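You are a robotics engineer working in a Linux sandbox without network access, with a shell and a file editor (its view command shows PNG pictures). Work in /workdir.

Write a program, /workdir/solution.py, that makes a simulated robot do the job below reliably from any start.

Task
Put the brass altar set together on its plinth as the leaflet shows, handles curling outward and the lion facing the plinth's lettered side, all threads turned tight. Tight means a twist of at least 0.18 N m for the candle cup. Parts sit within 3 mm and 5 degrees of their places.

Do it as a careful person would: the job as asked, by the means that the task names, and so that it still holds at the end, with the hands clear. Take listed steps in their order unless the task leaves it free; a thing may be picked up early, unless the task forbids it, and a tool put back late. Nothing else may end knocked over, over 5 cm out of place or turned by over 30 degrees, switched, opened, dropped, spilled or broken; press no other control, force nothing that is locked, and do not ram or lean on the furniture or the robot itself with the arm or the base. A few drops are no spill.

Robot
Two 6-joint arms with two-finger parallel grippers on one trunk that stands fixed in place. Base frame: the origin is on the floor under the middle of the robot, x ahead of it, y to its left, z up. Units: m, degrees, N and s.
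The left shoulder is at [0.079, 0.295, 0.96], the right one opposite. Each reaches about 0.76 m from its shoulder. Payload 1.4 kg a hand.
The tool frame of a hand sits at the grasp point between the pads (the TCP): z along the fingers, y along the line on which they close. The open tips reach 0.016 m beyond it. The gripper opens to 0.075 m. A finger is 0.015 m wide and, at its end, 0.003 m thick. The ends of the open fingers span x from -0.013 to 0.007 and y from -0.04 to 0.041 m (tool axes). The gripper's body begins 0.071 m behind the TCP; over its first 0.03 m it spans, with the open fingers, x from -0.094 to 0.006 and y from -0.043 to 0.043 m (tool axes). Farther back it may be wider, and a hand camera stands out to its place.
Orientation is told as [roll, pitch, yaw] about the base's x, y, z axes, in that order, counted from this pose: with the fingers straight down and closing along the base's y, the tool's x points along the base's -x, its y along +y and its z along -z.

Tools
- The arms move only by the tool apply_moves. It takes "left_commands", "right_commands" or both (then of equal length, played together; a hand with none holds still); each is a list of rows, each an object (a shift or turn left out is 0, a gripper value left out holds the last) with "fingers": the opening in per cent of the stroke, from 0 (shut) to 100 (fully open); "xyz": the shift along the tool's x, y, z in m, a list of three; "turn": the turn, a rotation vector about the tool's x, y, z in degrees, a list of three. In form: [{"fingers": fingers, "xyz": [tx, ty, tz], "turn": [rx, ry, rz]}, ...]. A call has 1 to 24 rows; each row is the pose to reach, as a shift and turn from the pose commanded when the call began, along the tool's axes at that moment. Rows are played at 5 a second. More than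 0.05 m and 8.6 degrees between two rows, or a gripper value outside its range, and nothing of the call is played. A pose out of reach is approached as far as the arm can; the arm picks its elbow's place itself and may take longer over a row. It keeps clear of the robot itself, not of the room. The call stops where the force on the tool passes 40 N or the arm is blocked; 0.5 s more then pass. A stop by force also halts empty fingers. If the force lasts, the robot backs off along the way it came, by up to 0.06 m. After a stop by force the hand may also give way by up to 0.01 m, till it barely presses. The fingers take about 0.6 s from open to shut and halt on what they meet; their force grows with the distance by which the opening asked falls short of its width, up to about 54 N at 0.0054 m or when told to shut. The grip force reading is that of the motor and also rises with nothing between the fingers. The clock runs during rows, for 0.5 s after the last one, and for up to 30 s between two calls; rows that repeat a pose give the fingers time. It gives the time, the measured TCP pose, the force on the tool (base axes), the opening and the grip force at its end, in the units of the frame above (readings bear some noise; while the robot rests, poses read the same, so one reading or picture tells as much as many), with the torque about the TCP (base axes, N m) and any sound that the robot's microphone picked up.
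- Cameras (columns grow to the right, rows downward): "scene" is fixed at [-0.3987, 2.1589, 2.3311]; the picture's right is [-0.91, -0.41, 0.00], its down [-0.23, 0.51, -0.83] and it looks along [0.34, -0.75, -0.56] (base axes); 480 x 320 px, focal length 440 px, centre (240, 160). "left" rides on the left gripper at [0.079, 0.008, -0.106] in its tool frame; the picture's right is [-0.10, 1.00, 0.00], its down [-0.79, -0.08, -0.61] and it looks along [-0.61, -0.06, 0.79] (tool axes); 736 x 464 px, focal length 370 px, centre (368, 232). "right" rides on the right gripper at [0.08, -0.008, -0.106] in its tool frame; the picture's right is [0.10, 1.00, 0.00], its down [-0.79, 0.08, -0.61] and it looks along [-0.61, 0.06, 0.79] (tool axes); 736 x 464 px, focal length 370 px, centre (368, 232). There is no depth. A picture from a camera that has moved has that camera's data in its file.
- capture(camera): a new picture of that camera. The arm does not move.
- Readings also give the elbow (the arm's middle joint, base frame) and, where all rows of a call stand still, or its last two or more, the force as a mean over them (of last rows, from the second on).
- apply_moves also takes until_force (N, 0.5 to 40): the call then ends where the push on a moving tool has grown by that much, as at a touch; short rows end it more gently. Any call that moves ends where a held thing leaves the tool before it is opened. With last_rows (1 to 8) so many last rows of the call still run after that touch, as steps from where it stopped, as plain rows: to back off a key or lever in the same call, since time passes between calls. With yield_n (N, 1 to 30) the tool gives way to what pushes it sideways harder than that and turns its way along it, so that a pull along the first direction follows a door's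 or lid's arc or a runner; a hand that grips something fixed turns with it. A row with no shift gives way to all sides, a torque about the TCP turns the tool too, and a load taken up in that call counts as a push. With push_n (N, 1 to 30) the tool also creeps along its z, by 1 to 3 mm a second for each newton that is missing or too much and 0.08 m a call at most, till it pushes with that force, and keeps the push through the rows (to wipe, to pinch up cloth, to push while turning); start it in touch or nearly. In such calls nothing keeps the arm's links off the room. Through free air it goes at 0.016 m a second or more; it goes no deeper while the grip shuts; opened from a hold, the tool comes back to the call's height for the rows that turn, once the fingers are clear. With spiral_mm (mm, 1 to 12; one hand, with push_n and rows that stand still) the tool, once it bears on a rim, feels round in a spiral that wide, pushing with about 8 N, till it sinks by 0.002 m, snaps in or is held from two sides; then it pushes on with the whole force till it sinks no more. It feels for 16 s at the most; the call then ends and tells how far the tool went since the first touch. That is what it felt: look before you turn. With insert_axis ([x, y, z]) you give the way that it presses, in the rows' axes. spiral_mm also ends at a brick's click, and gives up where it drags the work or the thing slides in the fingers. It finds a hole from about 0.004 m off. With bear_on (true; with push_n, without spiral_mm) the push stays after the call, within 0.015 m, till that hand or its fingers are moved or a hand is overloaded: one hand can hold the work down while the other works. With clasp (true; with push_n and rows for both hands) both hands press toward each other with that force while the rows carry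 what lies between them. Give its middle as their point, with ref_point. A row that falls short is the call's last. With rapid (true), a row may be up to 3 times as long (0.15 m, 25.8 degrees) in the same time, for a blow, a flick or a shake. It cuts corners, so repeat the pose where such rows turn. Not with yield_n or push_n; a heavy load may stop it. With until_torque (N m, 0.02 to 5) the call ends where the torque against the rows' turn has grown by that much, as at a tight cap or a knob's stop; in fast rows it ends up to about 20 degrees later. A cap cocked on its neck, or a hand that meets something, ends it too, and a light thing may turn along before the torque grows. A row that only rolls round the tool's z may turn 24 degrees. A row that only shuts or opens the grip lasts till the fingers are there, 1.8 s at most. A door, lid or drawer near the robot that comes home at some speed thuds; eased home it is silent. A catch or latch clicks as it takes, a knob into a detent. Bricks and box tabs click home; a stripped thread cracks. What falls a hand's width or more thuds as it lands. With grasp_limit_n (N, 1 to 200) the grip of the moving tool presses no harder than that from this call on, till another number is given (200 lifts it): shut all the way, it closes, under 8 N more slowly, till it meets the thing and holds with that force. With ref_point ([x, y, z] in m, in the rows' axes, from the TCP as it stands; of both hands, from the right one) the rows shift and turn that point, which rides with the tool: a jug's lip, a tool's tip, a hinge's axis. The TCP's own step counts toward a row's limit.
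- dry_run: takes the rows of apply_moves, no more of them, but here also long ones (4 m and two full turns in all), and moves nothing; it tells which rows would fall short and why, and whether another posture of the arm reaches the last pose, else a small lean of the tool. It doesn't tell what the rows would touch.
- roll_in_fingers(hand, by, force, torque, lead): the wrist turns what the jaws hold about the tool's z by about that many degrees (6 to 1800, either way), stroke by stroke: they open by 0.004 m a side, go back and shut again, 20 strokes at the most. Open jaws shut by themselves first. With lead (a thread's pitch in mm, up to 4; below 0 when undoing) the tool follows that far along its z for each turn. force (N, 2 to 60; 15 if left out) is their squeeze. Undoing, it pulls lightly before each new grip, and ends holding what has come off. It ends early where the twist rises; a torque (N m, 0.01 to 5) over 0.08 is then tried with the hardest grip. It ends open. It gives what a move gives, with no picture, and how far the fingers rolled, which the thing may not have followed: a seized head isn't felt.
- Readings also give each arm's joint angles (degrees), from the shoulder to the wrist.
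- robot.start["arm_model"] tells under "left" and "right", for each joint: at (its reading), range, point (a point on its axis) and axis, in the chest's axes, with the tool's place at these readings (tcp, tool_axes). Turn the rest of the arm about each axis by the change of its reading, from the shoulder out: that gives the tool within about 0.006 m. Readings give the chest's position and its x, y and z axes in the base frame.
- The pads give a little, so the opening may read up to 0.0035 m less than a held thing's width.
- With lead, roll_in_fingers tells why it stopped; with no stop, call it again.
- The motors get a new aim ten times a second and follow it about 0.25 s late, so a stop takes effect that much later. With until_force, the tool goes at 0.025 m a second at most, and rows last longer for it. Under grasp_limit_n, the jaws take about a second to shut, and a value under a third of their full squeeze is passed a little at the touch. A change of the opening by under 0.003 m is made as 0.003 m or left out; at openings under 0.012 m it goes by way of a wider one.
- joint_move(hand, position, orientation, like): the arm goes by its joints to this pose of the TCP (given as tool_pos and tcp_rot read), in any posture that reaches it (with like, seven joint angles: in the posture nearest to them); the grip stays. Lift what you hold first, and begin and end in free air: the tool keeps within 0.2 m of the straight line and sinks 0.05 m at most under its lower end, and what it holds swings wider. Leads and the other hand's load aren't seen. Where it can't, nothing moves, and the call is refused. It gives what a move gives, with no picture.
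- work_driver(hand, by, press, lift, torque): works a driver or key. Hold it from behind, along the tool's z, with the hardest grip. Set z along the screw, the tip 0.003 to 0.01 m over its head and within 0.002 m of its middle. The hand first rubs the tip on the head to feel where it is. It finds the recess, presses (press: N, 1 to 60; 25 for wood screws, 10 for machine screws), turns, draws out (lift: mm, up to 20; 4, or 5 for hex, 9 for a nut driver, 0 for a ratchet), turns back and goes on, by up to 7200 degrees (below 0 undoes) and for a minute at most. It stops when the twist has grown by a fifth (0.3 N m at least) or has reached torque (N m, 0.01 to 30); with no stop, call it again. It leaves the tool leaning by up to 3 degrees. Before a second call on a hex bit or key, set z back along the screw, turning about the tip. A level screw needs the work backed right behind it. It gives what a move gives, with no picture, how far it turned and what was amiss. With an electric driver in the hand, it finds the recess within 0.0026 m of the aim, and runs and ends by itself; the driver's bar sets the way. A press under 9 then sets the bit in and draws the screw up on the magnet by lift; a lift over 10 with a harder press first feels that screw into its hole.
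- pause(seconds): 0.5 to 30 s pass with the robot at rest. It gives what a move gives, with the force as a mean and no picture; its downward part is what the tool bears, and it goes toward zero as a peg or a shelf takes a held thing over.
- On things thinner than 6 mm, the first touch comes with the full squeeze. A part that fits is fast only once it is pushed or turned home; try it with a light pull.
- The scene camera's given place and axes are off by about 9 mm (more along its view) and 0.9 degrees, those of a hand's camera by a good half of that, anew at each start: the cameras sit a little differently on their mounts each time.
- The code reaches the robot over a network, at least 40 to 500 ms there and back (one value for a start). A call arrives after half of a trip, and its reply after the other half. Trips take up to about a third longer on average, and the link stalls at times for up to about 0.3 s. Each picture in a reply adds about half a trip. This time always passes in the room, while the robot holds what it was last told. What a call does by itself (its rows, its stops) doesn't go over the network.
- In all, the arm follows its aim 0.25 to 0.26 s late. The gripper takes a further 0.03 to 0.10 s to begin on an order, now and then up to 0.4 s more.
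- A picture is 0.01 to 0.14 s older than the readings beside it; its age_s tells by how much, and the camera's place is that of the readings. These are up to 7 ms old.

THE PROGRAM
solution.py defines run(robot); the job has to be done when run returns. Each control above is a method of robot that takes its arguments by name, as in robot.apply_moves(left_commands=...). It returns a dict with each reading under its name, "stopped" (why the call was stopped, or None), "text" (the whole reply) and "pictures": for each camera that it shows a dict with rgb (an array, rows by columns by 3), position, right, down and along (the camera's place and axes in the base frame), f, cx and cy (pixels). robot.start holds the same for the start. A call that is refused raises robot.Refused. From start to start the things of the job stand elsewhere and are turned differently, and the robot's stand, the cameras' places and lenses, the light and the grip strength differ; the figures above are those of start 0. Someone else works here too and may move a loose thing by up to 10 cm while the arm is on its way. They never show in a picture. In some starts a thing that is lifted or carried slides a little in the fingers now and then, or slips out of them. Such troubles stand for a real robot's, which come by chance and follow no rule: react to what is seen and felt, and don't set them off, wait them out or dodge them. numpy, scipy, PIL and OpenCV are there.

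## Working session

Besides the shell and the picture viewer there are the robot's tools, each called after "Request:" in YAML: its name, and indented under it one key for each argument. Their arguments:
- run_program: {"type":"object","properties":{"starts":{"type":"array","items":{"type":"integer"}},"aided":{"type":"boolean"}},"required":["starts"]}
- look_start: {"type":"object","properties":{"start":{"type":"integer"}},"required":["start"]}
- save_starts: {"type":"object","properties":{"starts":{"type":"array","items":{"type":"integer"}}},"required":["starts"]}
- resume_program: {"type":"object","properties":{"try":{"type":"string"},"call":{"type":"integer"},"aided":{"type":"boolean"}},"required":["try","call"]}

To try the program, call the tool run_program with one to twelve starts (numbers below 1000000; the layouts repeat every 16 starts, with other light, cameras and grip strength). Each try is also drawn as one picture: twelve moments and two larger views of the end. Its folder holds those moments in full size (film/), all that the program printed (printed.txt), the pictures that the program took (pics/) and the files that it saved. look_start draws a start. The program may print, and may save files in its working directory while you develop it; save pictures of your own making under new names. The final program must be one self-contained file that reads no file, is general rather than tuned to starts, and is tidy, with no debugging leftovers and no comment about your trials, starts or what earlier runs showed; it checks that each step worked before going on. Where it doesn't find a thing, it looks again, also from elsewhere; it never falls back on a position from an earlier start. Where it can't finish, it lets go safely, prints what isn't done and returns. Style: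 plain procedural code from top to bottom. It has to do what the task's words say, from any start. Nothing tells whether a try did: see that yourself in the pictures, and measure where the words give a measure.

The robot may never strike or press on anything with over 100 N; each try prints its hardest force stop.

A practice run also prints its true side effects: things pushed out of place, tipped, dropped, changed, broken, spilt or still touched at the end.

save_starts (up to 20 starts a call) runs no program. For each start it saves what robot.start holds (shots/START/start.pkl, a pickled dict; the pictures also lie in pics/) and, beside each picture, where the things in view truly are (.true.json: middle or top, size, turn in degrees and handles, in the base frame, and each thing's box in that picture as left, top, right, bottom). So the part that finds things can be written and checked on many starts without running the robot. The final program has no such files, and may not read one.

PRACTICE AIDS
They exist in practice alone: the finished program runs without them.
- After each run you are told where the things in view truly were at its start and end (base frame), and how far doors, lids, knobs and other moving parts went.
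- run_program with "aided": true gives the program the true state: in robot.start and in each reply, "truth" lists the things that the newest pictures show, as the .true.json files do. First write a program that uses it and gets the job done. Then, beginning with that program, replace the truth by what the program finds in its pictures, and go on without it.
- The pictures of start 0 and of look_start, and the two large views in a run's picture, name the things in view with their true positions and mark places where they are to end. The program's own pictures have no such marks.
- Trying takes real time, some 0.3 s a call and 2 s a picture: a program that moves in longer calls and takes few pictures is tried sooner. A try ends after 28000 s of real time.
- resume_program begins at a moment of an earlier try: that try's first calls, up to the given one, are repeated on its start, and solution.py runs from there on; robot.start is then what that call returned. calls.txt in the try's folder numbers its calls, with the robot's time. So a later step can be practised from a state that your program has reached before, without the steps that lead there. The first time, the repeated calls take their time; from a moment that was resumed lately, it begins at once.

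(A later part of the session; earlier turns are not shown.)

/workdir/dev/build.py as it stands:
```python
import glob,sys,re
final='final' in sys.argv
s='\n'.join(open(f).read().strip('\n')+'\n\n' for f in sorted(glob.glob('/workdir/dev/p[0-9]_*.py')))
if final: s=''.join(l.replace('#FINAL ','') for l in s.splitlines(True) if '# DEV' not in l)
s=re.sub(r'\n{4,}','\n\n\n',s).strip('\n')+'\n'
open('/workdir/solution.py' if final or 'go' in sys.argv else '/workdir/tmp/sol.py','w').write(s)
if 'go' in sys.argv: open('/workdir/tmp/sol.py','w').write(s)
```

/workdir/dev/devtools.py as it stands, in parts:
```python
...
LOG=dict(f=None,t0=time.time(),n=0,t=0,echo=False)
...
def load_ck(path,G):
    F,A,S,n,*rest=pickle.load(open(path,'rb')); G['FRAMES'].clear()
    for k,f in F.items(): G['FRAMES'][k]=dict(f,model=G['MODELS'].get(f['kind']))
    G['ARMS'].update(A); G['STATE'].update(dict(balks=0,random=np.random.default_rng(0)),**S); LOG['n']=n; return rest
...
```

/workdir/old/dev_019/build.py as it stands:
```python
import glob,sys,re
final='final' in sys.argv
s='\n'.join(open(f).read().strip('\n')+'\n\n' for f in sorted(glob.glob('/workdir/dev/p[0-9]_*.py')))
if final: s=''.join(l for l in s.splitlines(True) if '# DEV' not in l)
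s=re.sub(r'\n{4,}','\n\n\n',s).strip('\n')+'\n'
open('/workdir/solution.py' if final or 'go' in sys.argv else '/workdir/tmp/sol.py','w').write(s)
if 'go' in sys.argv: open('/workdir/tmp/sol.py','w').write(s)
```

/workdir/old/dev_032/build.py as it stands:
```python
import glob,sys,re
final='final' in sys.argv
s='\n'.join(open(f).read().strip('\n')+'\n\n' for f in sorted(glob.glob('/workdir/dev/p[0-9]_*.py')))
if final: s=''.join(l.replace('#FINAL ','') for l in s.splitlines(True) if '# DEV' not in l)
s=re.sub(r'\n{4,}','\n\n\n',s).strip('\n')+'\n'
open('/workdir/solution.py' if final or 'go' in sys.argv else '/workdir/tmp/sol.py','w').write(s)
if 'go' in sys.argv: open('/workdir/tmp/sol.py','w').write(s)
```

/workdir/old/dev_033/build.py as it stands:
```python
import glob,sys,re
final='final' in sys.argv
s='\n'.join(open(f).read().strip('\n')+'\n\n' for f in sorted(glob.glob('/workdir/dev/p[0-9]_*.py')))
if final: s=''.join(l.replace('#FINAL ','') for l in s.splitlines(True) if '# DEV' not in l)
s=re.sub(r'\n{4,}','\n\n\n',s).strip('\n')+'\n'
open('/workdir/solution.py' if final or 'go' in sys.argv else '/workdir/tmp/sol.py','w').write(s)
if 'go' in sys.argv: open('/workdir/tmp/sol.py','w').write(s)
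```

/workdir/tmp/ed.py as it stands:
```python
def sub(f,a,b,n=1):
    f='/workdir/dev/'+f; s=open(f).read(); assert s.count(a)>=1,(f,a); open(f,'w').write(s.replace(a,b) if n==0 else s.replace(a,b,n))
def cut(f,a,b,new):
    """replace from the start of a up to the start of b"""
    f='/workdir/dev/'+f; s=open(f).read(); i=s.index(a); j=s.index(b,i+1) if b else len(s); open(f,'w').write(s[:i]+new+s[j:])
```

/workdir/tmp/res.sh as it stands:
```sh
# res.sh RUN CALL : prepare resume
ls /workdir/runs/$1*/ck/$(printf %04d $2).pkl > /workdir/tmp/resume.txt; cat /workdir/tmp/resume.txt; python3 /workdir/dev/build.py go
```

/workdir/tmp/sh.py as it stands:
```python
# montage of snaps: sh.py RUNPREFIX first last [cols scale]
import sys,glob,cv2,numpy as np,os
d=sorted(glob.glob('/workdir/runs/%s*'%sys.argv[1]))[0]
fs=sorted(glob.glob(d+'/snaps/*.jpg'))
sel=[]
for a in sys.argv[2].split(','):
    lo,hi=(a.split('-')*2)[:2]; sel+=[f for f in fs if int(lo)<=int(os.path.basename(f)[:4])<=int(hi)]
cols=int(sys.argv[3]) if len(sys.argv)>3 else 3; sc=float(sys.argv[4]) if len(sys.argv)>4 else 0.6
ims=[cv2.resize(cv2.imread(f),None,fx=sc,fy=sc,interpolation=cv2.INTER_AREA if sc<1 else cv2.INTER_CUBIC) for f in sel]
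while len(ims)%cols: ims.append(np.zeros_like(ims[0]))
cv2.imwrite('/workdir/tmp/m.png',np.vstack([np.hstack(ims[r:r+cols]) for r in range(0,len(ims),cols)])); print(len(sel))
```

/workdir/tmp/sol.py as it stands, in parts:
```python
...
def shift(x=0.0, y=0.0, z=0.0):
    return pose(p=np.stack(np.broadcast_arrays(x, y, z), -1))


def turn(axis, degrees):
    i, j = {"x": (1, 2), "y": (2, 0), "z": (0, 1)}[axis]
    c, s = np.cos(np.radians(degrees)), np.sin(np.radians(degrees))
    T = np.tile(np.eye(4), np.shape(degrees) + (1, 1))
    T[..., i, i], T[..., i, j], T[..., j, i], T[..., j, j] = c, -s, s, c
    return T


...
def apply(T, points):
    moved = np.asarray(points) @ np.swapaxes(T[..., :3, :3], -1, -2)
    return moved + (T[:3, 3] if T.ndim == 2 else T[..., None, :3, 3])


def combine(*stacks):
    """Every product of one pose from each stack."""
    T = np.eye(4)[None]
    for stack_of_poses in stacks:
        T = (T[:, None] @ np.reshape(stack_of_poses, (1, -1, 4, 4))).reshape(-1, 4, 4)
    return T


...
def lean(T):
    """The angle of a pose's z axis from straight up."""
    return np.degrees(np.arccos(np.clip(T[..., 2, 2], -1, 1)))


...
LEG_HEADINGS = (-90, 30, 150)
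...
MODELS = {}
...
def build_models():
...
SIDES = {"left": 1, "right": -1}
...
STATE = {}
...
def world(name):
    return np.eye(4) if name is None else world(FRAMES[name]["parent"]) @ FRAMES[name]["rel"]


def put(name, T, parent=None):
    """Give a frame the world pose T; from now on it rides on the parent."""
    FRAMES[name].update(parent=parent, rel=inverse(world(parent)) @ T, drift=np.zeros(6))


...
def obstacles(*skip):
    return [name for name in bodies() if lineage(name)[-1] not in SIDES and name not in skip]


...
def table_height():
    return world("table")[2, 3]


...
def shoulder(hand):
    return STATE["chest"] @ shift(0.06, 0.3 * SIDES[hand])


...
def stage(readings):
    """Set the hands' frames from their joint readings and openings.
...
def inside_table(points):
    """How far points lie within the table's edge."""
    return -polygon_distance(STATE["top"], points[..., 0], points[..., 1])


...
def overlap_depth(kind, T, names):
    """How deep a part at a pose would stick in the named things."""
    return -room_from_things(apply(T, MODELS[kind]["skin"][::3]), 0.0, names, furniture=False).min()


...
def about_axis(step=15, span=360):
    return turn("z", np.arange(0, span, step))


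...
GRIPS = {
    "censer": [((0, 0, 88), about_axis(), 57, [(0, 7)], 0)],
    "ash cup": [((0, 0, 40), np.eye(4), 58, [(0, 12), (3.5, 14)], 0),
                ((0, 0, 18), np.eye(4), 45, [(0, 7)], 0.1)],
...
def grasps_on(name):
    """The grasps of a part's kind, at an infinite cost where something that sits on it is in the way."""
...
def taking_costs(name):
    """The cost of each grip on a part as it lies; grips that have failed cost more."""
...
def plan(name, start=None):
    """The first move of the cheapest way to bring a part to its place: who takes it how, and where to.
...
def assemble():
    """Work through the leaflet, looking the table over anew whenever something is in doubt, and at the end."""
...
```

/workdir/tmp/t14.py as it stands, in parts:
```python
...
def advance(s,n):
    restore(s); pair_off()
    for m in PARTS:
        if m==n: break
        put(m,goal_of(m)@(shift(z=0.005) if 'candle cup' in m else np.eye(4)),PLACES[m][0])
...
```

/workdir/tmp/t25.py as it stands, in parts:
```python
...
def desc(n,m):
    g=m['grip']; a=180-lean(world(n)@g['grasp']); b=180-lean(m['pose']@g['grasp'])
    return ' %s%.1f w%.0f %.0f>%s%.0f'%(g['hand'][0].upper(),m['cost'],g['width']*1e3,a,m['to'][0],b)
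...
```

```bash
cd /workdir; sed -n 1,328p dev/p6_scene.py
```

```text
# ---------------------------------------------------------------- finding the furniture

CELL = 0.004
CELLS = np.stack(np.meshgrid(np.arange(0.16, 0.96, CELL), np.arange(-0.8, 0.8, CELL), indexing="ij"), -1)
JOINT_SPREAD = np.eye(6) * np.radians(1.3) ** 2
ARM_SPREAD = np.diag(np.radians([0.7, 0.3, 0.3, 4, 3, 4]) ** 2)
MOUNT_SPREAD = spread(6, 4, 6, 0.5, 0.5, 0.5)
ON_TABLE = spread(15, 15, 0.02, 0.02, 0.02, 5)
PLINTH = ["plinth", "rings"]


def table_map(views, paint, height, bias=0.0):
    """How much each cell of a level plane over the table looks like a material, over all views that show it."""
    points, total, count = np.dstack([CELLS, np.full(CELLS.shape[:2], table_height() + height)]), 0.0, 0.3
    for view in each(views):
        u = pixels(view, points)
        seen = in_picture(u) * (1.0 - sample(cover(view, own_parts(view["hand"]), 4), u))
        total, count = total + seen * (sample(view["paints"][paint], u) / 255 - bias), count + seen
    return np.float32(total / count)


def match_boxes(chart, boxes, yaws, allowed=True):
    """The pose on the table where boxes (x0, x1, y0, y1, weight) gather the highest weighted mean from a map."""
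    span = np.arange(-0.24, 0.241, CELL)
    best = (-np.inf, None)
    for yaw in yaws:
        x, y, _ = apply(turn("z", -yaw), np.stack(np.meshgrid(span, span, [0], indexing="ij"), -1)[:, :, 0]).T / MM
        masks = [((x > x0) & (x < x1) & (y > y0) & (y < y1), weight) for x0, x1, y0, y1, weight in boxes]
        score = cv2.filter2D(chart, -1, sum(weight * mask.T / mask.sum() for mask, weight in masks),
                             borderType=cv2.BORDER_CONSTANT) - 1 + allowed
        at = CELLS.reshape(-1, 2)[score.argmax()]
        best = max(best, (score.max(), shift(*at) @ turn("z", yaw)), key=lambda match: match[0])
    return best


def sight_plinth(views):
    """Pairs of a view and the plinth's pose in it, without trusting the views to agree.

    The rings tell the lettered side from the back."""
    boxes = [(-175, 175, -55, 55, 1.3), (-195, 195, -75, 75, -0.6)]
    rough, sightings = match_boxes(table_map(views, "wood", PLINTH_TOP * MM), boxes, range(-180, 0, 4))[1], ([], [])
    priors, near = {"plinth": spread(8, 8, 14, 2, 2, 2)}, np.linalg.norm(CELLS - rough[:2, 3], axis=2) < 0.07
    for view in views:
        chart = table_map([view], "wood", PLINTH_TOP * MM, 0.35)
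        T = match_boxes(chart, boxes[:1], heading(rough[:, 0]) + np.arange(-10, 11, 2), near)[1]
        for k in (0, 1):
            put("plinth", world("table") @ T @ turn("z", 180 * k), "table")
            for scale in (1, 0.3):
                seek([view], PLINTH, priors, scale)
            found = fit([view], PLINTH, priors)
            trace("  sight", view["hand"], k, np.array(list(found.values())).ravel())  # DEV
            if found["plinth"][0] > 0.75 and found["rings"][0] > 0.45 and min(f[1] for f in found.values()) > 28:
                sightings[k].append((view, world("plinth")))
    return max(sightings, key=len)


def find_plinth(views, priors):
    """Find the plinth; the frames in priors are corrected along. Returns the views that show it well."""
    sightings = [pair for hand in SIDES for pair in sight_plinth([view for view in views if view["hand"] == hand])]
    good, priors = [view for view, _ in sightings], {**priors, "plinth": ON_TABLE * 4}
    if len({view["hand"] for view in good}) < 2:
        raise Setback("the plinth is not seen by both hands")
    seen = np.mean([T for _, T in sightings], 0)
    put("plinth", shift(*seen[:2, 3], table_height()) @ turn("z", heading(seen[:, 0])), "table")
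    for view, (_, seen) in zip(each(good), sightings):
        hand = view["hand"]
        view["slack"] = np.radians(solve_joints(hand, world("plinth") @ inverse(seen) @ world(hand))[0] - joints(hand))
    stage(STATE["readings"])
    for slack in (2.0, 1.0, 0.5, 0.3):
        found = fit(good, PLINTH, priors, (2.5, 1.6), slack)
    trace("plinth", len(good), np.array(list(found.values())).ravel())  # DEV
    if agreement(found) < 0.5:
        raise Setback("the views of the plinth do not agree")
    return good


def find_furniture(views):
    """The table's top, the leaflet and the block that is screwed to the table."""
    green = cv2.morphologyEx(np.uint8(table_map(views, "green", 0) > 0.6), cv2.MORPH_OPEN, np.ones((7, 7), np.uint8))
    patches = cv2.findContours(green, cv2.RETR_EXTERNAL, cv2.CHAIN_APPROX_SIMPLE)[0]
    rim = np.vstack([patch for patch in patches if cv2.contourArea(patch) * CELL ** 2 > 0.02])
    STATE["top"] = CELLS[tuple(cv2.convexHull(rim)[:, 0, ::-1].T)]
    card = [(-97, -60, -210, 210, 1.5), (-130, -101, -210, 210, -1), (-97, -70, -250, 250, -0.5)]
    bar = [(-45, 45, -15, 15, 1.6), (-55, 55, -32, 32, -1.4)]
    free = (np.abs((CELLS - world("plinth")[:2, 3]) @ world("plinth")[:2, :2]) > [0.19, 0.075]).any(-1)
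    for kind, height, boxes in (("leaflet", 0, card), ("block", 0.018, bar)):
        chart = table_map(views, MODELS[kind]["paint"], height) * free
        score, T = match_boxes(chart, boxes, range(-176, 181, 4))
        trace(kind, score, T[:2, 3], heading(T[:, 0]))  # DEV
        if score > 0.25:
            add_frame(kind, "table", T, kind)


def inside_table(points):
    """How far points lie within the table's edge."""
    return -polygon_distance(STATE["top"], points[..., 0], points[..., 1])


# ---------------------------------------------------------------- finding the parts


def missing():
    return [name for name in PARTS if name not in FRAMES]


def support_along(origin, ray, height):
    """Where a ray comes to a height over what lies under it: the plinth or the table."""
    for level in (PLINTH_TOP * MM, 0):
        point = origin + ray * (table_height() + level + height - origin[2]) / min(ray[2], -0.05)
        if level == 0 or (np.abs(apply(inverse(world("plinth")), point)[:2]) < [0.175, 0.055]).all():
            return point - height * UP


def hidden_in(view):
    return cover(view, [name for name in bodies() if name not in ("plinth", "leaflet")], 2)


def blobs(view, paint, hidden):
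    """The pixels of each patch of a material that no known thing accounts for."""
    mask = cv2.morphologyEx(np.uint8(view["paints"][paint] > 128), cv2.MORPH_CLOSE, np.ones((3, 3), np.uint8))
    mask = cv2.morphologyEx(mask & (1 - hidden), cv2.MORPH_OPEN, np.ones((3, 3), np.uint8))
    count, labels, stats, _ = cv2.connectedComponentsWithStats(mask)
    return [np.argwhere(labels == k)[:, ::-1] for k in range(1, count) if stats[k, 4] > 150]


def hull_area(u):
    return cv2.contourArea(cv2.convexHull(np.float32(u)))


def likenesses(view, blob, hidden, kind):
    """For each way that a kind of part can lie: how well its silhouette can match a blob, and its pose then."""
    model, C, middle, found = MODELS[kind], eye(view), blob.mean(0), []
    ray = C[:3, :3] @ pixel_ray(view["lens"], middle)
    for rest in model["rests"]:
        height = apply(rest, model["centre"])[2]
        foot = support_along(C[:3, 3], ray, height)
        cell = 0.004 * view["lens"][0] / apply(inverse(C), foot + height * UP)[2]
        if cell < 1.5 or inside_table(foot[None])[0] < -0.015:
            continue
        if not 0.45 < hull_area(blob) / hull_area(pixels(view, apply(shift(*foot) @ rest, model["hull"]))) < 1.7:
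            continue
        size, grid = 48, middle + cell * (np.stack(np.mgrid[:48, :48], -1) - 23.5)
        shown = (sample(hidden, grid) == 0) & in_picture(grid)
        poses = shift(*foot) @ headings(kind, rest)
        u = project(view["lens"], apply(inverse(C) @ poses, model["skin"][::1 + len(model["skin"]) // 1500]))

        def raster(points):
            k = np.clip((points - middle) / cell + size / 2, 0, size - 1).astype(int)
            filled = np.zeros((len(points), size, size), bool)
            filled[np.arange(len(points))[:, None], k[..., 0], k[..., 1]] = True
            return filled & shown
        wanted = raster(blob[None])
        filled = raster(u).reshape(len(u), -1)
        offset = middle - filled @ grid.reshape(-1, 2) / (filled.sum(1)[:, None] + 1e-6)
        filled = raster(u + offset[:, None])
        overlap = (filled & wanted).sum((1, 2)) / ((filled | wanted).sum((1, 2)) + 10)
        k = overlap.argmax()
        ray_to_centre = C[:3, :3] @ pixel_ray(view["lens"], middle + offset[k])
        unusual = lean(rest) > 1 and height > min(apply(R, model["centre"])[2] for R in model["rests"]) + 0.5 * MM
        T = shift(*support_along(C[:3, 3], ray_to_centre, height) - foot) @ poses[k]
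        found.append((overlap[k] - 0.08 * unusual, kind, T))
    return found


def overlap_depth(kind, T, names):
    """How deep a part at a pose would stick in the named things."""
    return -room_from_things(apply(T, MODELS[kind]["skin"][::3]), 0.0, names, furniture=False).min()


def best_fit(views, name, poses, cov, slack=0.3):
    """Fit a part from each of several poses and leave it at the best. Returns what fit does for it."""
    results, parent = [], FRAMES[name]["parent"]
    for T in poses:
        put(name, T, parent)
        seek(views, [name], {name: cov}, tries=300, rounds=5)
        found = fit([dict(view) for view in views], [name], {name: cov}, slack=slack)[name]
        results.append((found[0] + found[2], found, world(name)))
    _, found, T = max(results, key=lambda result: result[0])
    put(name, T, parent)
    return found


def settle_heading(views, name):
    """Tell the front of the lid and of the censer from their other sides."""
    turns = {"lid": np.arange(0, 360, 30), "censer": np.array([0, 180])}.get(name)
    if turns is not None:
        best_fit(views, name, world(name) @ turn("z", turns), spread(1.5, 1.5, 1.5, 0.5, 0.5, 8))


def guesses_from(views):
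    """Kinds and poses of missing parts that would account for patches in the views, the likeliest first."""
    guesses, wanted = [], {PARTS[name] for name in missing()}
    if STATE["surveys"] and {"candlestick", "drip pan"} <= wanted:
        wanted.add("dressed candlestick")
    for view in each(views):
        hidden = hidden_in(view)
        for paint in ("brass", "copper"):
            kinds = [kind for kind in FOLDS if MODELS[kind]["paint"] == paint and kind in wanted]
            for blob in blobs(view, paint, hidden) if kinds else []:
                found = [like for kind in kinds for like in likenesses(view, blob, hidden, kind)]
                guesses += [like for like in found if like[0] > max(0.45, max(like[0] for like in found) - 0.12)]
    return sorted(guesses, key=lambda guess: -guess[0])


def alike(kind, A, B):
    centre = MODELS[kind]["centre"]
    turns = np.sum((A @ symmetries(kind))[:, :3, :3] * B[:3, :3], (1, 2))
    return np.linalg.norm(apply(A, centre) - apply(B, centre)) < 0.025 and turns.max() > 1 + 2 * np.cos(np.radians(25))


def vacant(kind, T):
    """Whether a part could lie there, for all that is known."""
    centre = apply(T, MODELS[kind]["centre"])
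    others = [apply(world(name), FRAMES[name]["model"]["centre"]) for name in PARTS if name in FRAMES]
    return overlap_depth(kind, T, obstacles()) < 0.005 and all(np.linalg.norm(c - centre) > 0.02 for c in others)


def identify(views):
    """Look in the views for the parts whose place is not known, and add those that are found."""
    before = None
    while missing() and missing() != before:
        before, tried, results = missing(), [], []
        for overlap, kind, T in guesses_from(views):
            rivals = [score for score, _, P in results if np.linalg.norm((P - T)[:3, 3]) < 0.03]
            if any(k == kind and alike(kind, T, P) for k, P in tried) or not vacant(kind, T) \
                    or max(rivals, default=0) > overlap + 1.75:
                continue
            tried.append((kind, T))
            add_frame("guess", "table", np.eye(4), kind)
            share, count, inner = best_fit(views, "guess", [T], spread(6, 6, 2, 2, 2, 8))
            trace("  try", kind, overlap, lean(T), T[:2, 3], share, count, inner)  # DEV
            if share > 0.5 and count > 25:
                results.append((share + inner + overlap, kind, world("guess")))
            del FRAMES["guess"]
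        for score, kind, T in sorted(results, key=lambda result: -result[0]):
            name = next((name for name in missing() if PARTS[name] == kind.removeprefix("dressed ")), None)
            if name and vacant(kind, T) and score > max(result[0] for result in results) - 0.6:
                add_frame(name, "table", inverse(world("table")) @ T, PARTS[name])
                for part in [part for part in missing() if PLACES[part][0] == name and kind != PARTS[name]]:
                    add_frame(part, *PLACES[part][:2], PARTS[part])
                settle_heading(views, name)


def lay_down(name):
    """Take a part to lie exactly in its nearest rest pose on the table, if it is close to that."""
    T, model = world(name), FRAMES[name]["model"]
    rest = max(model["rests"], key=lambda rest: (symmetries(PARTS[name])[:, :3, :3] @ rest[2, :3] @ T[2, :3]).max())
    down = max(symmetries(PARTS[name])[:, :3, :3] @ rest[2, :3], key=lambda down: down @ T[2, :3])
    centre, height = apply(T, model["centre"]), table_height() + apply(rest, model["centre"])[2]
    if down @ T[2, :3] > np.cos(np.radians(12)) and abs(centre[2] - height) < 0.008 and with_riders(name) == [name]:
        R = Rotation.align_vectors([UP], [T[:3, :3] @ down])[0].as_matrix() @ T[:3, :3]
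        put(name, pose(R, np.r_[centre[:2], height] - R @ model["centre"]), "table")


def known():
    return [name for name in PARTS if name in FRAMES]


def agreement(found):
    """The share of all outer edge points that a fit found."""
    return sum(f[0] * f[1] for f in found.values()) / (sum(f[1] for f in found.values()) + 20)


def lock_on(view, names):
    """Correct one view's joint angles until the named things lie where it shows them; tells whether they do."""
    hand, results = view["hand"], []
    errors = FRAMES[hand]["drift"]
    for scale in (0.05, 0.5, 1.0):
        trial = dict(view, slack=view["slack"] * (scale < 0.1))
        seek([trial], names, {hand: JOINT_SPREAD}, scale)
        trial["slack"], FRAMES[hand]["drift"] = trial["slack"] + FRAMES[hand]["drift"] - errors, errors
        results.append((agreement(fit([trial], names, {}, slack=1.0)), trial["slack"]))
        if results[-1][0] > 0.75:
            break
    share, view["slack"] = max(results, key=lambda result: result[0])
    trace("  lock", hand, share, np.degrees(view["slack"]))  # DEV
    view["slack"] = view["slack"] * (share > 0.5)
    return share > 0.5


def calibrate(views):
    """Find the cameras' mounts, the joints' errors, the furniture and the parts from a round of views."""
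    for hand in SIDES:
        own, mount = [view for view in views if view["hand"] == hand], {hand + " camera": MOUNT_SPREAD}
        seek(own[:3], own_parts(hand)[:2], mount)
        fit(own, own_parts(hand)[:2], mount)
    add_frame("plinth", "table", np.eye(4), "plinth")
    add_frame("rings", "plinth", np.eye(4), "rings")
    priors = {"left arm": ARM_SPREAD, "right arm": ARM_SPREAD, "table": spread(0.01, 0.01, 15, 0.01, 0.01, 0.01)}
    good = find_plinth(views, priors)
    find_furniture(views)
    for last in (False, False, True):
        identify(views if last else good)
        for name in known():
            lay_down(name)
        free = {**priors, "plinth": ON_TABLE, **{name: spread(15, 15, 0.4, 0.7, 0.7, 5) for name in known()}}
        fit(good, known() + PLINTH, free, (4.0, 2.5, 1.6), 0.3)
        good = good if last else [view for view in views if lock_on(view, known() + PLINTH)]
        found = fit(good, known() + PLINTH, free, (1.6, 0.9), 0.3)
        trace("calibrated", len(good), joint_errors("left"), joint_errors("right"), np.array([f[0] for f in found.values()]))  # DEV
        for name in known():
            if not last and (found[name][0] < 0.85 or found[name][1] < 60):
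                del FRAMES[name]
    find_furniture(views)
    for name in obstacles():
        put(name, world(name), FRAMES[name]["parent"])


# ---------------------------------------------------------------- looking round

# Where a hand looks from: ahead of and outward from its shoulder, and the azimuth and tilt of its fingers.
LOOKOUTS = [(0.17, 0.17, 10, 0), (0.33, 0.17, 10, 22), (0.34, -0.05, 0, 22),
            (0.18, -0.05, 0, 0), (0.18, -0.24, -10, 2), (0.33, -0.25, -10, 22)]


def look_round(hand, attempt=0):
    """Views of the table from one hand; each attempt takes them from somewhat different places."""
    side, random, views = SIDES[hand], np.random.default_rng(attempt), []
    park(other(hand))
    for x, y, azimuth, tilt in LOOKOUTS + min(attempt, 2) * random.uniform(-1, 1, (6, 4)) * [0.025, 0.05, 12, 5]:
        goals = shoulder(hand) @ shift(x, side * y, 0.04) @ leaning(side * azimuth, tilt + np.arange(0, 21, 4))
        q, margin = solve_joints(hand, goals)
        fine = (margin > 3) & (clearance(hand, q, ARMS[hand]["opening"], carried(hand)) > 0.015)
        if fine.any():
            travel(hand, goals[fine.argmax()])
            views.append(look(hand))
    return views
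```

```bash
cd /workdir; cp -r dev old/dev_044; python3 - <<'E'
import sys; sys.path.insert(0,'tmp')
from ed import *
sub('p7_plan.py','''    "censer": [((0, 0, 88), about_axis(), 57, [(0, 7)], 0)],
''','''    "censer": [((0, 0, 88), about_axis(), 57, [(0, 7)], 0),
               ((0, 0, 88), about_axis(30) @ shift(y=0.0258), 5.5, [(0, 8)], 1.2),
               ((0, 0, 58), combine(about_axis(180), shift(0.052), about_axis(180)), 14.8, [(0, 10)], 1.2),
               ((0, 0, 10), combine(turn("z", LEG_HEADINGS), shift(0.032), about_axis(45)), 11.5, [(0, 8)], 1.4)],
''')
E
python3 dev/build.py; cat tmp/t25.py | head -60; cat > tmp/t31.py <<'E'
import os; os.environ['OPENBLAS_NUM_THREADS']='1'
import sys,glob,re,time; sys.path.insert(0,'tmp'); sys.path.insert(0,'dev')
import sol, devtools, numpy as np
from sol import *
G=vars(sol); devtools.LOG['echo']=True
build_models()
devtools.load_ck('runs/044_start43/ck/0060.pkl',G); stage(STATE['readings'])
t=time.time(); tools,widths,costs=grasps_on('censer'); print(time.time()-t,np.unique(widths,return_counts=True))
c=taking_costs('censer')[0]; n=len(tools)
for w in np.unique(widths): print(w, c[:n][widths==w].min(), np.isfinite(c[:n][widths==w]).sum())
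t=time.time(); m=plan('censer'); print(time.time()-t,m['cost'],m['to'],m['grip']['width'],lean(m['pose']),m['pose'][:3,3])
E
python3 tmp/t31.py; sed -n 25,40p runs/044_start37/calls.log | cut -c1-120
```

```text
from t14 import *
def desc(n,m):
    g=m['grip']; a=180-lean(world(n)@g['grasp']); b=180-lean(m['pose']@g['grasp'])
    return ' %s%.1f w%.0f %.0f>%s%.0f'%(g['hand'][0].upper(),m['cost'],g['width']*1e3,a,m['to'][0],b)
rng=np.random.default_rng(int(sys.argv[1]))
for n in sys.argv[2:]:
    advance(0,n); k=PARTS[n]
    for ri in range(len(MODELS[k]['rests'])):
      rest=MODELS[k]['rests'][ri]
      for rep in range(2):
        s=int(rng.integers(16)); advance(s,n); rest=MODELS[k]['rests'][ri]
        for _ in range(500):
            p=np.r_[world('plinth')[:2,3]+rng.uniform([-0.2,-0.3],[0.03,0.3]),table_height()]
            T=shift(*p)@turn('z',rng.uniform(0,360))@rest
            if overlap_depth(k,T,obstacles(n))<-0.004 and inside_table(apply(T,MODELS[k]['skin'])).min()>0.005: break
        put(n,T,'table'); o=''; t0=time.time()
        for it in range(6):
            m=plan(n)
            if not np.isfinite(m['cost']):
                h,Tt,pull=drawing_stroke(n)
                if h is None: o+=' FAIL'; break
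                o+=' DRAW'; put(n,shift(*pull*0.7)@world(n),'table'); continue
            o+=desc(n,m)
            if m['to']=='place': break
            if m['to']=='table': put(n,m['pose'],'table')
            else:
                kk=m['taker']; put(n,world(kk['hand'])@inverse(kk['grasp']),kk['hand']); ARMS[kk['hand']].update({'width':kk['width']})
        print(n,'rest',ri,'lean %.0f h %.0f'%(lean(rest),1e3*apply(rest,MODELS[k]['centre'])[2]),'lay',s,p[:2].round(2),round(time.time()-t0),'s',o,flush=True)
0.08405208587646484 (array([0.01, 0.01, 0.01, 0.06]), array([ 15, 407,  74, 454]))
0.0055 inf 0
0.0115 1.4804465263875646 2
0.0148 1.2016056099488797 6
0.057 inf 0
9.1851646900177 2.9983210507083298 other hand 0.0148 64.61184065750689 [ 0.39 -0.04  0.83]
39 left 1 [-2.3, 0.0, 0.0] [0.0, -0.02, 0.02] [-5.1, 32.9, 0.0, 101.5, 13.0, 110.9, 33.9] 0.075 
40 left 1 [-0.3, 0.6, 1.9] [0.09, 0.11, 0.04] [-5.1, 32.8, 0.0, 101.6, 12.8, 110.9, 33.7] 0.0564 
41 left 4 [0.1, -0.8, -5.7] [0.0, -0.02, -0.01] [-5.1, 30.9, 0.0, 99.7, 19.1, 110.4, 33.8] 0.0564 
43 left 16 [1.4, -0.9, -3.7] [-0.01, 0.05, 0.03] [20.9, 31.2, 0.0, 92.9, 18.4, 83.6, -4.6] 0.0564 
44 right 19 [-4.1, 0.1, -0.3] [-0.06, -0.03, -0.02] [17.3, 63.0, 0.0, 57.5, 31.7, 33.0, -1.4] 0.075 
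47 left 1 [-1.8, 0.3, -4.6] [0.01, 0.0, 0.02] [21.0, 32.4, 0.0, 92.2, 17.6, 83.3, -4.2] 0.0564 
48 left 1 [2.3, 0.0, -4.9] [0.01, 0.05, -0.07] [21.1, 32.3, 0.0, 92.4, 16.8, 83.1, -3.9] 0.0564 
51 left 1 [0.0, -0.6, -5.0] [0.04, -0.01, -0.03] [21.1, 32.4, 0.0, 92.6, 16.5, 82.8, -3.8] 0.0564 
52 left 1 [-1.0, 0.4, -3.3] [0.02, 0.06, -0.01] [21.1, 32.5, 0.0, 92.6, 16.1, 82.8, -3.8] 0.0564 
53 left 1 [-0.4, 0.4, -3.5] [0.03, 0.05, 0.02] [21.1, 32.7, 0.0, 92.7, 15.8, 82.7, -3.8] 0.0564 
54 left 1 [-0.1, 0.4, -4.2] [0.01, 0.03, 0.03] [21.1, 32.7, 0.0, 93.1, 15.5, 82.7, -3.8] 0.0564 
55 left 1 [-0.9, 1.4, -4.7] [0.03, 0.07, -0.01] [21.1, 32.8, 0.0, 93.1, 15.5, 82.7, -3.8] 0.0564 
56 left 1 [-1.4, 0.6, -4.4] [0.01, 0.06, 0.02] [21.2, 32.9, 0.0, 93.1, 15.3, 82.7, -3.8] 0.0564 
57 left 1 [-0.3, -0.8, -4.0] [0.04, 0.05, 0.01] [21.2, 33.0, 0.0, 93.2, 14.9, 82.7, -3.8] 0.0564 
58 left 1 [-1.1, 1.2, -3.4] [0.0, 0.03, 0.0] [21.3, 33.3, 0.0, 93.3, 14.6, 82.7, -3.7] 0.0564 
59 left 1 [0.0, 0.0, -2.6] [-0.01, 0.06, -0.02] [21.3, 33.5, 0.0, 93.3, 14.3, 82.7, -3.7] 0.0564 
```

```bash
cd /workdir; bash tmp/res.sh 044_start43 60; sed -n 58,63p runs/044_start43/calls.txt; cat > tmp/exp.py <<'E'
import devtools
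_real=unfinished
def unfinished(): return [n for n in _real() if n=='censer']
assemble()
E
touch tmp/exp_on
```

```text
/workdir/runs/044_start43/ck/0060.pkl
58 113.5 s capture
59 115.3 s apply_moves
60 115.5 s capture
61 146.0 s apply_moves
62 146.9 s apply_moves
63 150.7 s apply_moves
```

Request:
resume_program:
  try: "044_start43"
  call: 60

```text
start 43: the program ran to its end; ended at 345 s after 122 calls; force stops 0; side effects: none; picture: runs/046_start43/film.png
truly, at the start (base frame, m): wooden plinth middle [0.478, 0.179, 0.757], turned -85.0 degrees; brass censer middle [0.664, 0.507, 0.788], turned 155.0 degrees; copper ash cup middle [0.339, 0.346, 0.763], turned 91.0 degrees; lion lid middle [0.507, 0.465, 0.771], turned -171.0 degrees; curled handle middle [0.331, 0.033, 0.747], turned -131.0 degrees; brass candlestick middle [0.6, -0.128, 0.806], turned 10.0 degrees; drip pan middle [0.653, 0.156, 0.748], turned 173.0 degrees; curled handle middle [0.362, 0.434, 0.747], turned -153.0 degrees; drip pan middle [0.441, -0.222, 0.748], turned 22.0 degrees; candle cup middle [0.321, 0.286, 0.755], turned 54.0 degrees; candle cup middle [0.495, -0.104, 0.755], turned 4.0 degrees
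truly, at the end (base frame, m): wooden plinth middle [0.478, 0.179, 0.757], turned -85.0 degrees; brass censer middle [0.478, 0.179, 0.815], turned -85.0 degrees; copper ash cup middle [0.339, 0.346, 0.763], turned 91.0 degrees; lion lid middle [0.507, 0.465, 0.771], turned -171.0 degrees; curled handle middle [0.332, 0.041, 0.747], turned -118.0 degrees; brass candlestick middle [0.6, -0.128, 0.806], turned 10.0 degrees; drip pan middle [0.653, 0.156, 0.748], turned 173.0 degrees; curled handle middle [0.362, 0.434, 0.747], turned -153.0 degrees; brass candlestick middle [0.638, -0.269, 0.806], turned 48.0 degrees; drip pan middle [0.441, -0.222, 0.748], turned 22.0 degrees; candle cup middle [0.321, 0.286, 0.755], turned 54.0 degrees; candle cup middle [0.495, -0.104, 0.755], turned 4.0 degrees
Setback: the censer has slid in the fingers
Setback: the censer has slid in the fingers
The altar set is put together.
```

```bash
cd /workdir; grep -vE "lock|sight|  try|lower|misfit [^c]|misfit can" runs/046_start43/trace.txt | cut -c1-220 | head -50; python3 tmp/sh.py 046_start43 60-140 4 0.5
```

```text
[60 0 46] CK censer
[60 0 55] MOVE censer left other hand 3.00 14.80 71.75 39.86
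[64 138 78]   see [1.44 1.42] censer 0.84/240 [-0.06  0.24  0.1   0.02 -0.04  0.17] [-0.31 -0.26  0.04  0.33  0.42 -0.02]
[66 140 81]   see [1.51] censer 0.87/294 [-0.15  0.26  0.08  0.01 -0.01  0.21] [-0.61 -0.66  0.04  0.41  0.39 -0.02]
[71 146 88] grasp error [ 0.81 -1.72  0.55  0.23  0.26  0.06]
[72 147 90] closed 14.40 14.80 50.10
[74 149 95]   see [1.45 1.46] censer 0.85/282 [0. 0. 0. 0. 0. 0.] [-0.45  0.59 -1.49 -0.6  -0.13  0.33]
[77 162 124]   see [1.55 1.55] handle 1 0.96/96 drip pan 1 0.83/69 candle cup 1 0.81/18 censer 0.90/283 plinth 0.86/25 rings 0.69/44 [-0.09  0.05  0.02  0.14  0.55 -0.24] [-0.15 -0.07 -0.28  0.12 -0.21 -0.1 ]
[80 170 139]   see [1.54 1.55] handle 1 0.93/53 censer 0.91/231 plinth 0.91/42 rings 0.79/49 [-0.09  0.07  0.06  0.09  0.18 -0.26] [ 0.13 -0.03  0.89 -0.87  0.05 -0.34]
[82 172 145]   see [1.42] handle 1 0.92/45 censer 0.79/255 plinth 0.92/45 rings 0.84/46 [-0.01  0.08  0.08  0.09  0.07 -0.22] [ 0.36 -0.06  0.91 -1.11  0.28 -0.73]
[85 176 152] grasp error [-0.17  0.47 -0.79  0.29 -0.07 -0.11]
[86 178 156] closed 56.40 57.00 50.00
[90 182 165]   see [0.71 0.99 0.98 1.02] censer 0.53/369 plinth 0.91/93 rings 0.97/84 [-0.11  0.11  0.2   0.11  0.08 -0.12] [-6.59  0.52  4.8  -0.23  8.97  0.64]
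[90 182 165] SETBACK the censer has slid in the fingers
[90 182 165] CK censer
[90 182 165] MOVE censer right place 0.23 57.00 44.25 69.36
[92 193 182]   watch 1.55 0.25 [-0.42  0.88  0.2 ] 0.02
[95 197 191]   see [0.76 1.37] handle 1 0.79/54 drip pan 2 0.93/83 censer 0.78/581 plinth 0.93/237 rings 0.93/120 [ 0.02  0.62  0.17 -0.39  0.14  0.23] [ 0.1   0.16 -0.27  0.15  0.32  0.19] [ -5.59   0.41  10.81  -1.04 -
[95 197 191] SETBACK the censer has slid in the fingers
[95 197 191] CK censer
[95 197 198] MOVE censer right table 1.04 57.00 68.49 50.82
[97 210 220]   see [1.23 1.2 ] handle 1 0.81/45 candle cup 1 0.75/92 censer 0.67/321 [-0.1   0.38  0.06 -0.03  0.32 -0.19] [-0.04  0.05  0.36  0.32  0.25  0.4 ]
[111 225 242]   see [1.28 1.33] handle 1 0.90/38 candle cup 1 0.75/41 censer 0.74/250 plinth 0.90/64 [ 0.04  0.2  -0.05 -0.05  0.29 -0.11] [-0.56 -2.09 -0.07 -1.1   0.68  0.85]
[111 225 242] CK censer
[111 225 242] MOVE censer left place 0.03 57.00 40.00 39.98
[116 239 260]   see [1.57 1.58] drip pan 1 0.97/93 censer 0.89/267 plinth 0.97/95 rings 0.91/41 [ 0.07  0.16  0.07  0.06  0.01 -0.26] [ 0.36 -1.02  0.02 -0.19 -0.08 -0.46]
[118 242 264]   see [1.48] drip pan 1 0.97/103 censer 0.83/271 plinth 0.76/124 rings 0.88/21 [ 0.03  0.07  0.05  0.1  -0.06 -0.27] [-0.39 -0.93 -0.1  -0.1   0.04 -0.4 ]
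[122 247 270] grasp error [-0.22  0.72 -0.36 -0.17  0.04  0.06]
[123 249 272] closed 54.70 57.00 50.20
[125 250 276]   see [1.38 1.36] drip pan 1 0.97/107 censer 0.76/315 plinth 0.71/126 rings 0.84/16 [ 0.02  0.31  0.14  0.06 -0.09 -0.28] [-0.92 -0.62 -0.2   0.32  0.17 -0.21]
[126 256 287]   watch 1.30 0.25 [-0.72 -0.62  0.31] 0.02
[129 262 301]   see [1.45 1.45] handle 1 0.97/152 drip pan 2 0.97/177 censer 0.78/554 plinth 0.94/255 rings 0.97/117 [-0.46  0.12  0.21  0.   -0.22  0.02] [-0.03  0.26 -0.17  0.43  0.09 -0.41] [ 0.73  0.08 -0.51 -0.06  0
[132 265 309]   see [1.44] handle 1 0.96/154 drip pan 2 0.96/164 censer 0.77/573 plinth 0.96/252 rings 0.96/110 [-0.52  0.16  0.17 -0.03 -0.34  0.08] [-0.03  0.28 -0.18  0.42  0.08 -0.42] [ 0.07  0.02  0.01 -0.    0.07 -
[148 280 334]   see [1.4] handle 1 0.97/156 drip pan 2 0.94/197 censer 0.72/506 plinth 0.95/256 rings 0.91/117 [-0.48  0.03  0.11  0.1  -0.15 -0.03] [-0.03  0.27 -0.13  0.35  0.09 -0.44] [ 0.38  0.07 -0.22 -0.06  0.36 -0
[148 280 334] seated? [ 0.69 -0.75 -0.23] 0.19
[153 286 344]   see [1.49 1.5 ] handle 1 0.96/134 drip pan 2 0.95/130 censer 0.83/446 plinth 0.94/242 rings 0.94/82 [-0.1   0.16  0.15  0.01 -0.06 -0.1 ] [-0.03  0.25 -0.18  0.5   0.14 -0.41] [ 0.06 -0.02  0.07 -0.07 -0.
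[153 286 344] PLACED censer
[153 286 344]   misfit censer [ 0.73 -0.62 -0.16] 0.17
[181 329 403] review 12 censer 0.77/1025 ash cup 0.95/261 handle 1 0.94/336 handle 2 0.95/216 lid 0.88/315 candlestick 1 0.95/756 candlestick 2 0.98/810 drip pan 1 0.87/405 drip pan 2 0.99/348 candle cup 1 0.99/367 candl
18
```

View /workdir/tmp/m.png

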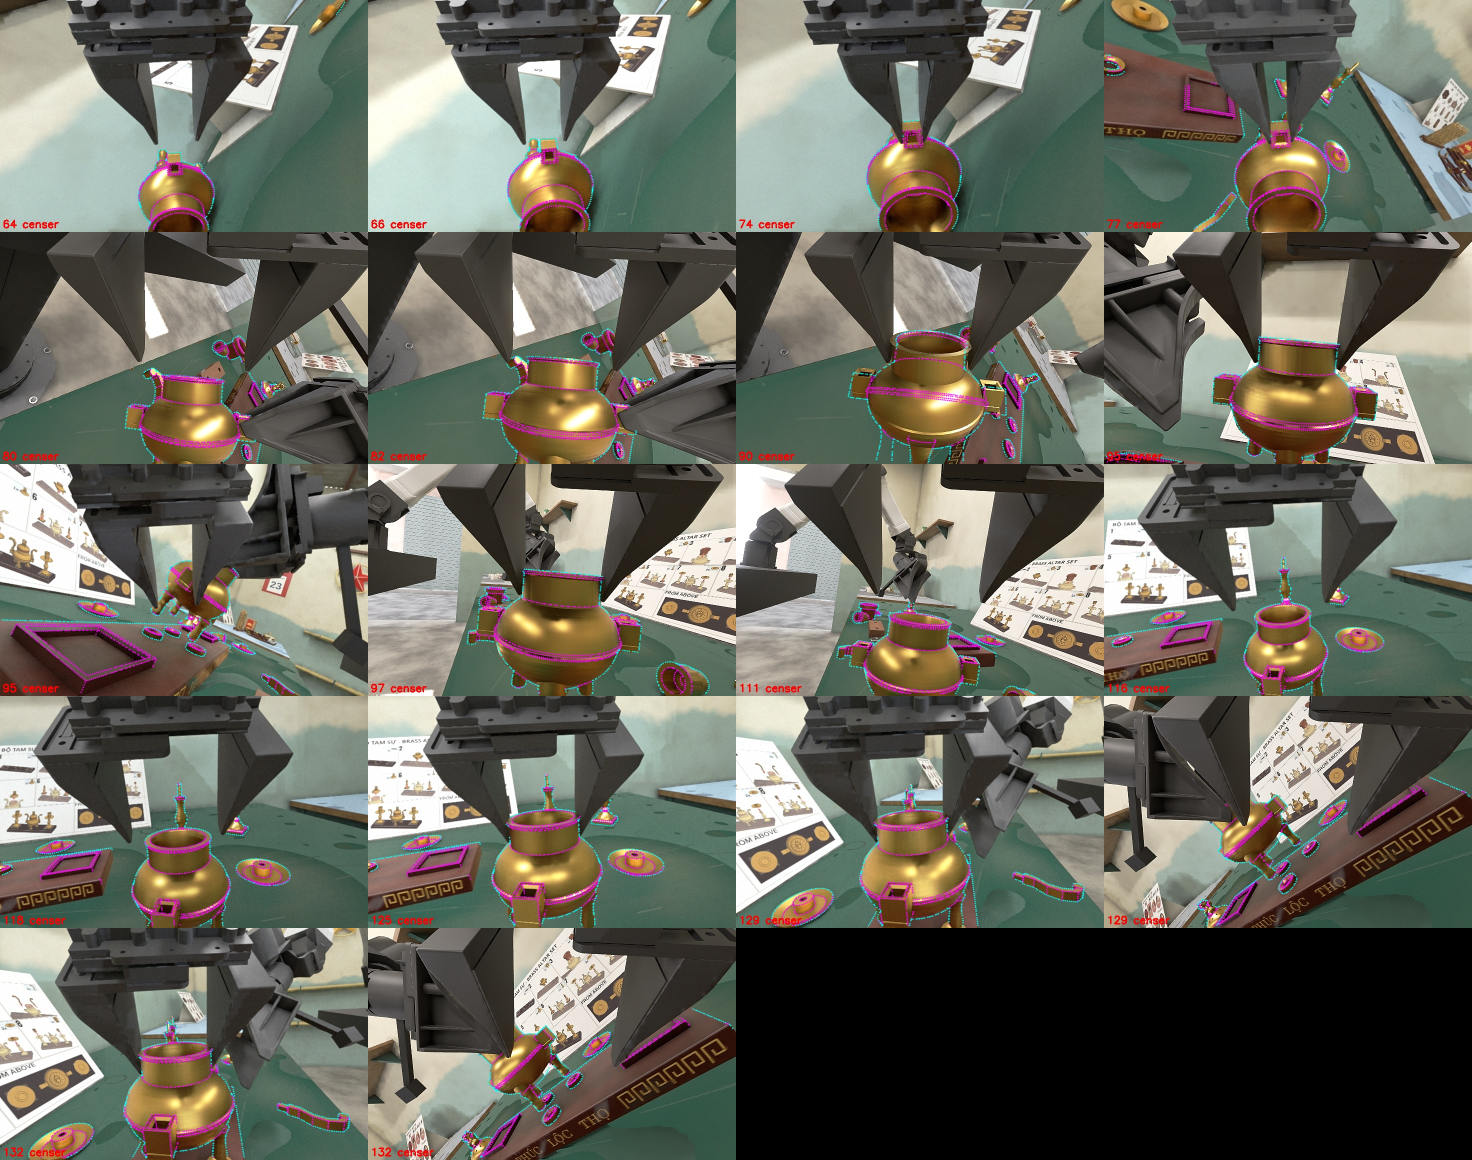

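```bash
cd /workdir; rm tmp/exp_on; python3 - <<'E'
import sys; sys.path.insert(0,'tmp')
from ed import *
sub('p7_plan.py','''               ((0, 0, 88), about_axis(30) @ shift(y=0.0258), 5.5, [(0, 8)], 1.2),
''','')
E
python3 dev/build.py go; cat tmp/t14.py | head -30; cd tmp; (timeout 560 python3 t25.py 1 censer > o1.txt 2>&1 &) ; cat > t32.py <<'E'
from t14 import *
from t25d import desc
rng=np.random.default_rng(5); n='censer'
for s in range(16):
    advance(s,n); m=plan(n); print(s,'normal',desc(n,m),flush=True)
    W=world(n)
    for rep in range(2):
        rest=MODELS[n]['rests'][[16,int(rng.choice([3,4,5,6,1,2,11]))][rep]]
        for _ in range(200):
            a=rng.uniform(0,6.28); p=np.r_[W[:2,3]+rng.uniform(0.06,0.1+0.03*rep)*np.array([np.cos(a),np.sin(a)]),table_height()]
            T=shift(*p)@turn('z',rng.uniform(0,360))@rest
            if overlap_depth(n,T,obstacles(n))<-0.004 and inside_table(apply(T,MODELS[n]['skin'])).min()>0.005 and np.cos(a)>0: break
        put(n,T,'table'); c=taking_costs(n).min()
        print('   lean %.0f'%lean(rest),p[:2].round(2),'dist %.2f'%min(np.linalg.norm((T-shoulder(h))[:2,3]) for h in SIDES),'cost %.1f'%c,flush=True)
E
sed -n 2,4p t25.py | sed '1i from t14 import *' > t25d.py; timeout 560 python3 t32.py
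```

```text
from sv import *
def topview(mark=None,sc=700):
    im=np.full((int(0.75*sc),int(1.3*sc),3),40,np.uint8)
    px=lambda p:np.int32(np.c_[(0.7-p[:,1])*sc,(0.95-p[:,0])*sc])
    cv2.fillConvexPoly(im,px(STATE['top']),(60,80,50))
    for n in sorted(obstacles(),key=lambda n:n not in PLINTH):
        col=(0,0,255) if n==mark else (60,60,120) if FRAMES[n]['model']['paint']=='wood' else (220,220,220) if n=='leaflet' else (40,190,220)
        for u in px(apply(world(n),FRAMES[n]['model']['skin'])): cv2.circle(im,tuple(map(int,u)),1,col,-1)
    return im
def advance(s,n):
    restore(s); pair_off()
    for m in PARTS:
        if m==n: break
        put(m,goal_of(m)@(shift(z=0.005) if 'candle cup' in m else np.eye(4)),PLACES[m][0])
if __name__=='__main__':
  ims=[]
  for a in sys.argv[1:]:
    s,n=a.split(':'); s=int(s); advance(s,n); g=grasps_of(PARTS[n]); N=len(g[0])
    st=taking_costs(n).min(0); go=station_costs(n,goal_of(n)[None],g,PLACES[n][2]+0.02)[0].min(0)
    print(s,n,world(n)[:3,3],'take L/R',np.isfinite(st[:N]).sum(),np.isfinite(st[N:]).sum(),st.min(),'place L/R',np.isfinite(go[:N]).sum(),np.isfinite(go[N:]).sum(),go.min(),'spots',len(free_spots(n)))
    im=topview(n); cv2.putText(im,a,(10,30),0,0.9,(255,255,255),2); ims.append(im)
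  sheet(ims,'tmp/m.png',2)
0 normal  L0.1 w57 49>p50
   lean 0 [0.68 0.42] dist 0.63 cost 0.0
   lean 74 [0.73 0.52] dist 0.70 cost 0.0
1 normal  L1.3 w57 70>t70
   lean 0 [0.73 0.53] dist 0.71 cost 0.0
   lean 110 [0.64 0.59] dist 0.70 cost 1.4
2 normal  L0.0 w57 40>p40
   lean 0 [0.64 0.24] dist 0.58 cost 0.0
   lean 82 [0.69 0.23] dist 0.64 cost 0.0
3 normal  L0.0 w57 39>p40
   lean 0 [0.68 0.4 ] dist 0.63 cost 0.0
   lean 74 [0.72 0.3 ] dist 0.71 cost 0.0
4 normal  L0.3 w57 40>p40
   lean 0 [0.61 0.43] dist 0.57 cost 0.0
   lean 110 [0.56 0.56] dist 0.57 cost 0.1
5 normal  L0.0 w57 40>p40
   lean 0 [0.56 0.45] dist 0.52 cost 0.0
   lean 74 [0.65 0.33] dist 0.62 cost 0.0
6 normal  L1.0 w57 59>t60
   lean 0 [0.76 0.32] dist 0.70 cost 0.0
   lean 74 [0.79 0.22] dist 0.74 cost 0.0
7 normal  L0.1 w57 50>p50
   lean 0 [0.55 0.4 ] dist 0.50 cost 0.0
   lean 110 [0.53 0.54] dist 0.54 cost 0.0
8 normal  L0.0 w57 40>p40
   lean 0 [0.64 0.55] dist 0.63 cost 0.0
   lean 110 [0.62 0.58] dist 0.59 cost 1.2
9 normal  L0.3 w57 40>p40
   lean 0 [0.68 0.4 ] dist 0.62 cost 0.0
   lean 110 [0.72 0.35] dist 0.66 cost 1.2
10 normal  L0.2 w57 30>p30
   lean 0 [0.52 0.42] dist 0.47 cost 0.0
   lean 110 [0.54 0.55] dist 0.58 cost 0.0
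11 normal  L1.0 w57 59>t60
   lean 0 [0.68 0.59] dist 0.69 cost 0.0
   lean 110 [0.7  0.44] dist 0.70 cost 1.2
12 normal  L0.0 w57 40>p40
   lean 0 [0.64 0.45] dist 0.59 cost 0.0
   lean 110 [0.56 0.54] dist 0.51 cost 1.2
13 normal  L1.0 w57 50>t50
   lean 0 [0.69 0.45] dist 0.64 cost 0.0
   lean 110 [0.66 0.47] dist 0.66 cost 0.0
14 normal  L1.1 w57 59>t60
   lean 0 [0.73 0.63] dist 0.75 cost 0.4
   lean 82 [0.75 0.58] dist 0.77 cost 0.3
15 normal  L0.1 w57 49>p50
   lean 0 [0.76 0.44] dist 0.71 cost 0.0
   lean 110 [0.7  0.52] dist 0.65 cost 1.4
```

```bash
cd /workdir; sleep 200; cat tmp/o1.txt
```

```text
censer rest 0 lean 65 h 40 lay 7 [0.5  0.03] 0 s  L0.2 w57 40>p60
censer rest 0 lean 65 h 40 lay 8 [0.39 0.46] 0 s  L0.3 w57 28>p70
censer rest 1 lean 74 h 42 lay 7 [0.5  0.19] 10 s  R1.1 w57 40>t60 L0.1 w57 40>p40
censer rest 1 lean 74 h 42 lay 14 [0.41 0.42] 0 s  L0.2 w57 71>p40
censer rest 2 lean 74 h 42 lay 1 [ 0.55 -0.03] 0 s  L0.2 w57 60>p50
censer rest 2 lean 74 h 42 lay 12 [0.31 0.02] 15 s  L1.0 w57 33>t50 L0.0 w57 40>p40
censer rest 3 lean 110 h 43 lay 1 [ 0.53 -0.09] 12 s  R2.8 w15 55>o77 L0.0 w57 5>p40
censer rest 3 lean 110 h 43 lay 13 [ 0.4  -0.07] 9 s  L1.3 w57 31>t80 L0.0 w57 40>p40
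censer rest 4 lean 110 h 43 lay 5 [0.55 0.37] 8 s  L1.4 w57 20>t20 L0.3 w57 37>p80
censer rest 4 lean 110 h 43 lay 7 [0.45 0.13] 0 s  L0.5 w57 31>p80
censer rest 5 lean 110 h 43 lay 10 [0.45 0.42] 22 s  L2.2 w57 10>t10 L1.2 w57 43>t70 L0.1 w57 40>p40
censer rest 5 lean 110 h 43 lay 4 [0.5  0.36] 11 s  L1.1 w57 50>t60 L0.0 w57 40>p40
censer rest 6 lean 110 h 43 lay 7 [0.51 0.18] 10 s  L1.1 w57 50>t60 L0.1 w57 40>p40
censer rest 6 lean 110 h 43 lay 2 [0.52 0.31] 9 s  L1.1 w57 50>t60 L0.0 w57 40>p40
censer rest 7 lean 110 h 43 lay 10 [ 0.35 -0.09] 11 s  L1.1 w57 41>t70 L0.0 w57 40>p40
censer rest 7 lean 110 h 43 lay 7 [0.46 0.2 ] 10 s  L1.2 w57 41>t70 L0.1 w57 50>p50
censer rest 8 lean 110 h 43 lay 10 [0.47 0.43] 9 s  L1.3 w57 12>t12 L0.3 w57 41>p70
censer rest 8 lean 110 h 43 lay 6 [0.56 0.39] 8 s  L3.2 w12 27>o63 R0.2 w57 3>p60
censer rest 9 lean 110 h 43 lay 10 [0.52 0.43] 19 s  L2.1 w57 17>t17 L1.1 w57 33>t80 L0.0 w57 40>p40
censer rest 9 lean 110 h 43 lay 1 [0.57 0.46] 17 s  L2.4 w57 43>t43 R1.3 w57 52>t60 L0.2 w57 60>p60
censer rest 10 lean 110 h 43 lay 8 [0.43 0.47] 11 s  L3.1 w12 30>o38 R0.1 w57 1>p50
censer rest 10 lean 110 h 43 lay 8 [ 0.32 -0.02] 22 s  L2.6 w57 30>t30 R1.3 w57 43>t70 R0.1 w57 50>p50
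censer rest 11 lean 82 h 44 lay 6 [0.51 0.41] 7 s  L1.1 w57 25>t60 L0.0 w57 40>p40
```

```bash
cd /workdir; pkill -f t25.py
python3 dev/build.py go; ls tmp/exp_on
```

```text
ls: cannot access 'tmp/exp_on': No such file or directory
```

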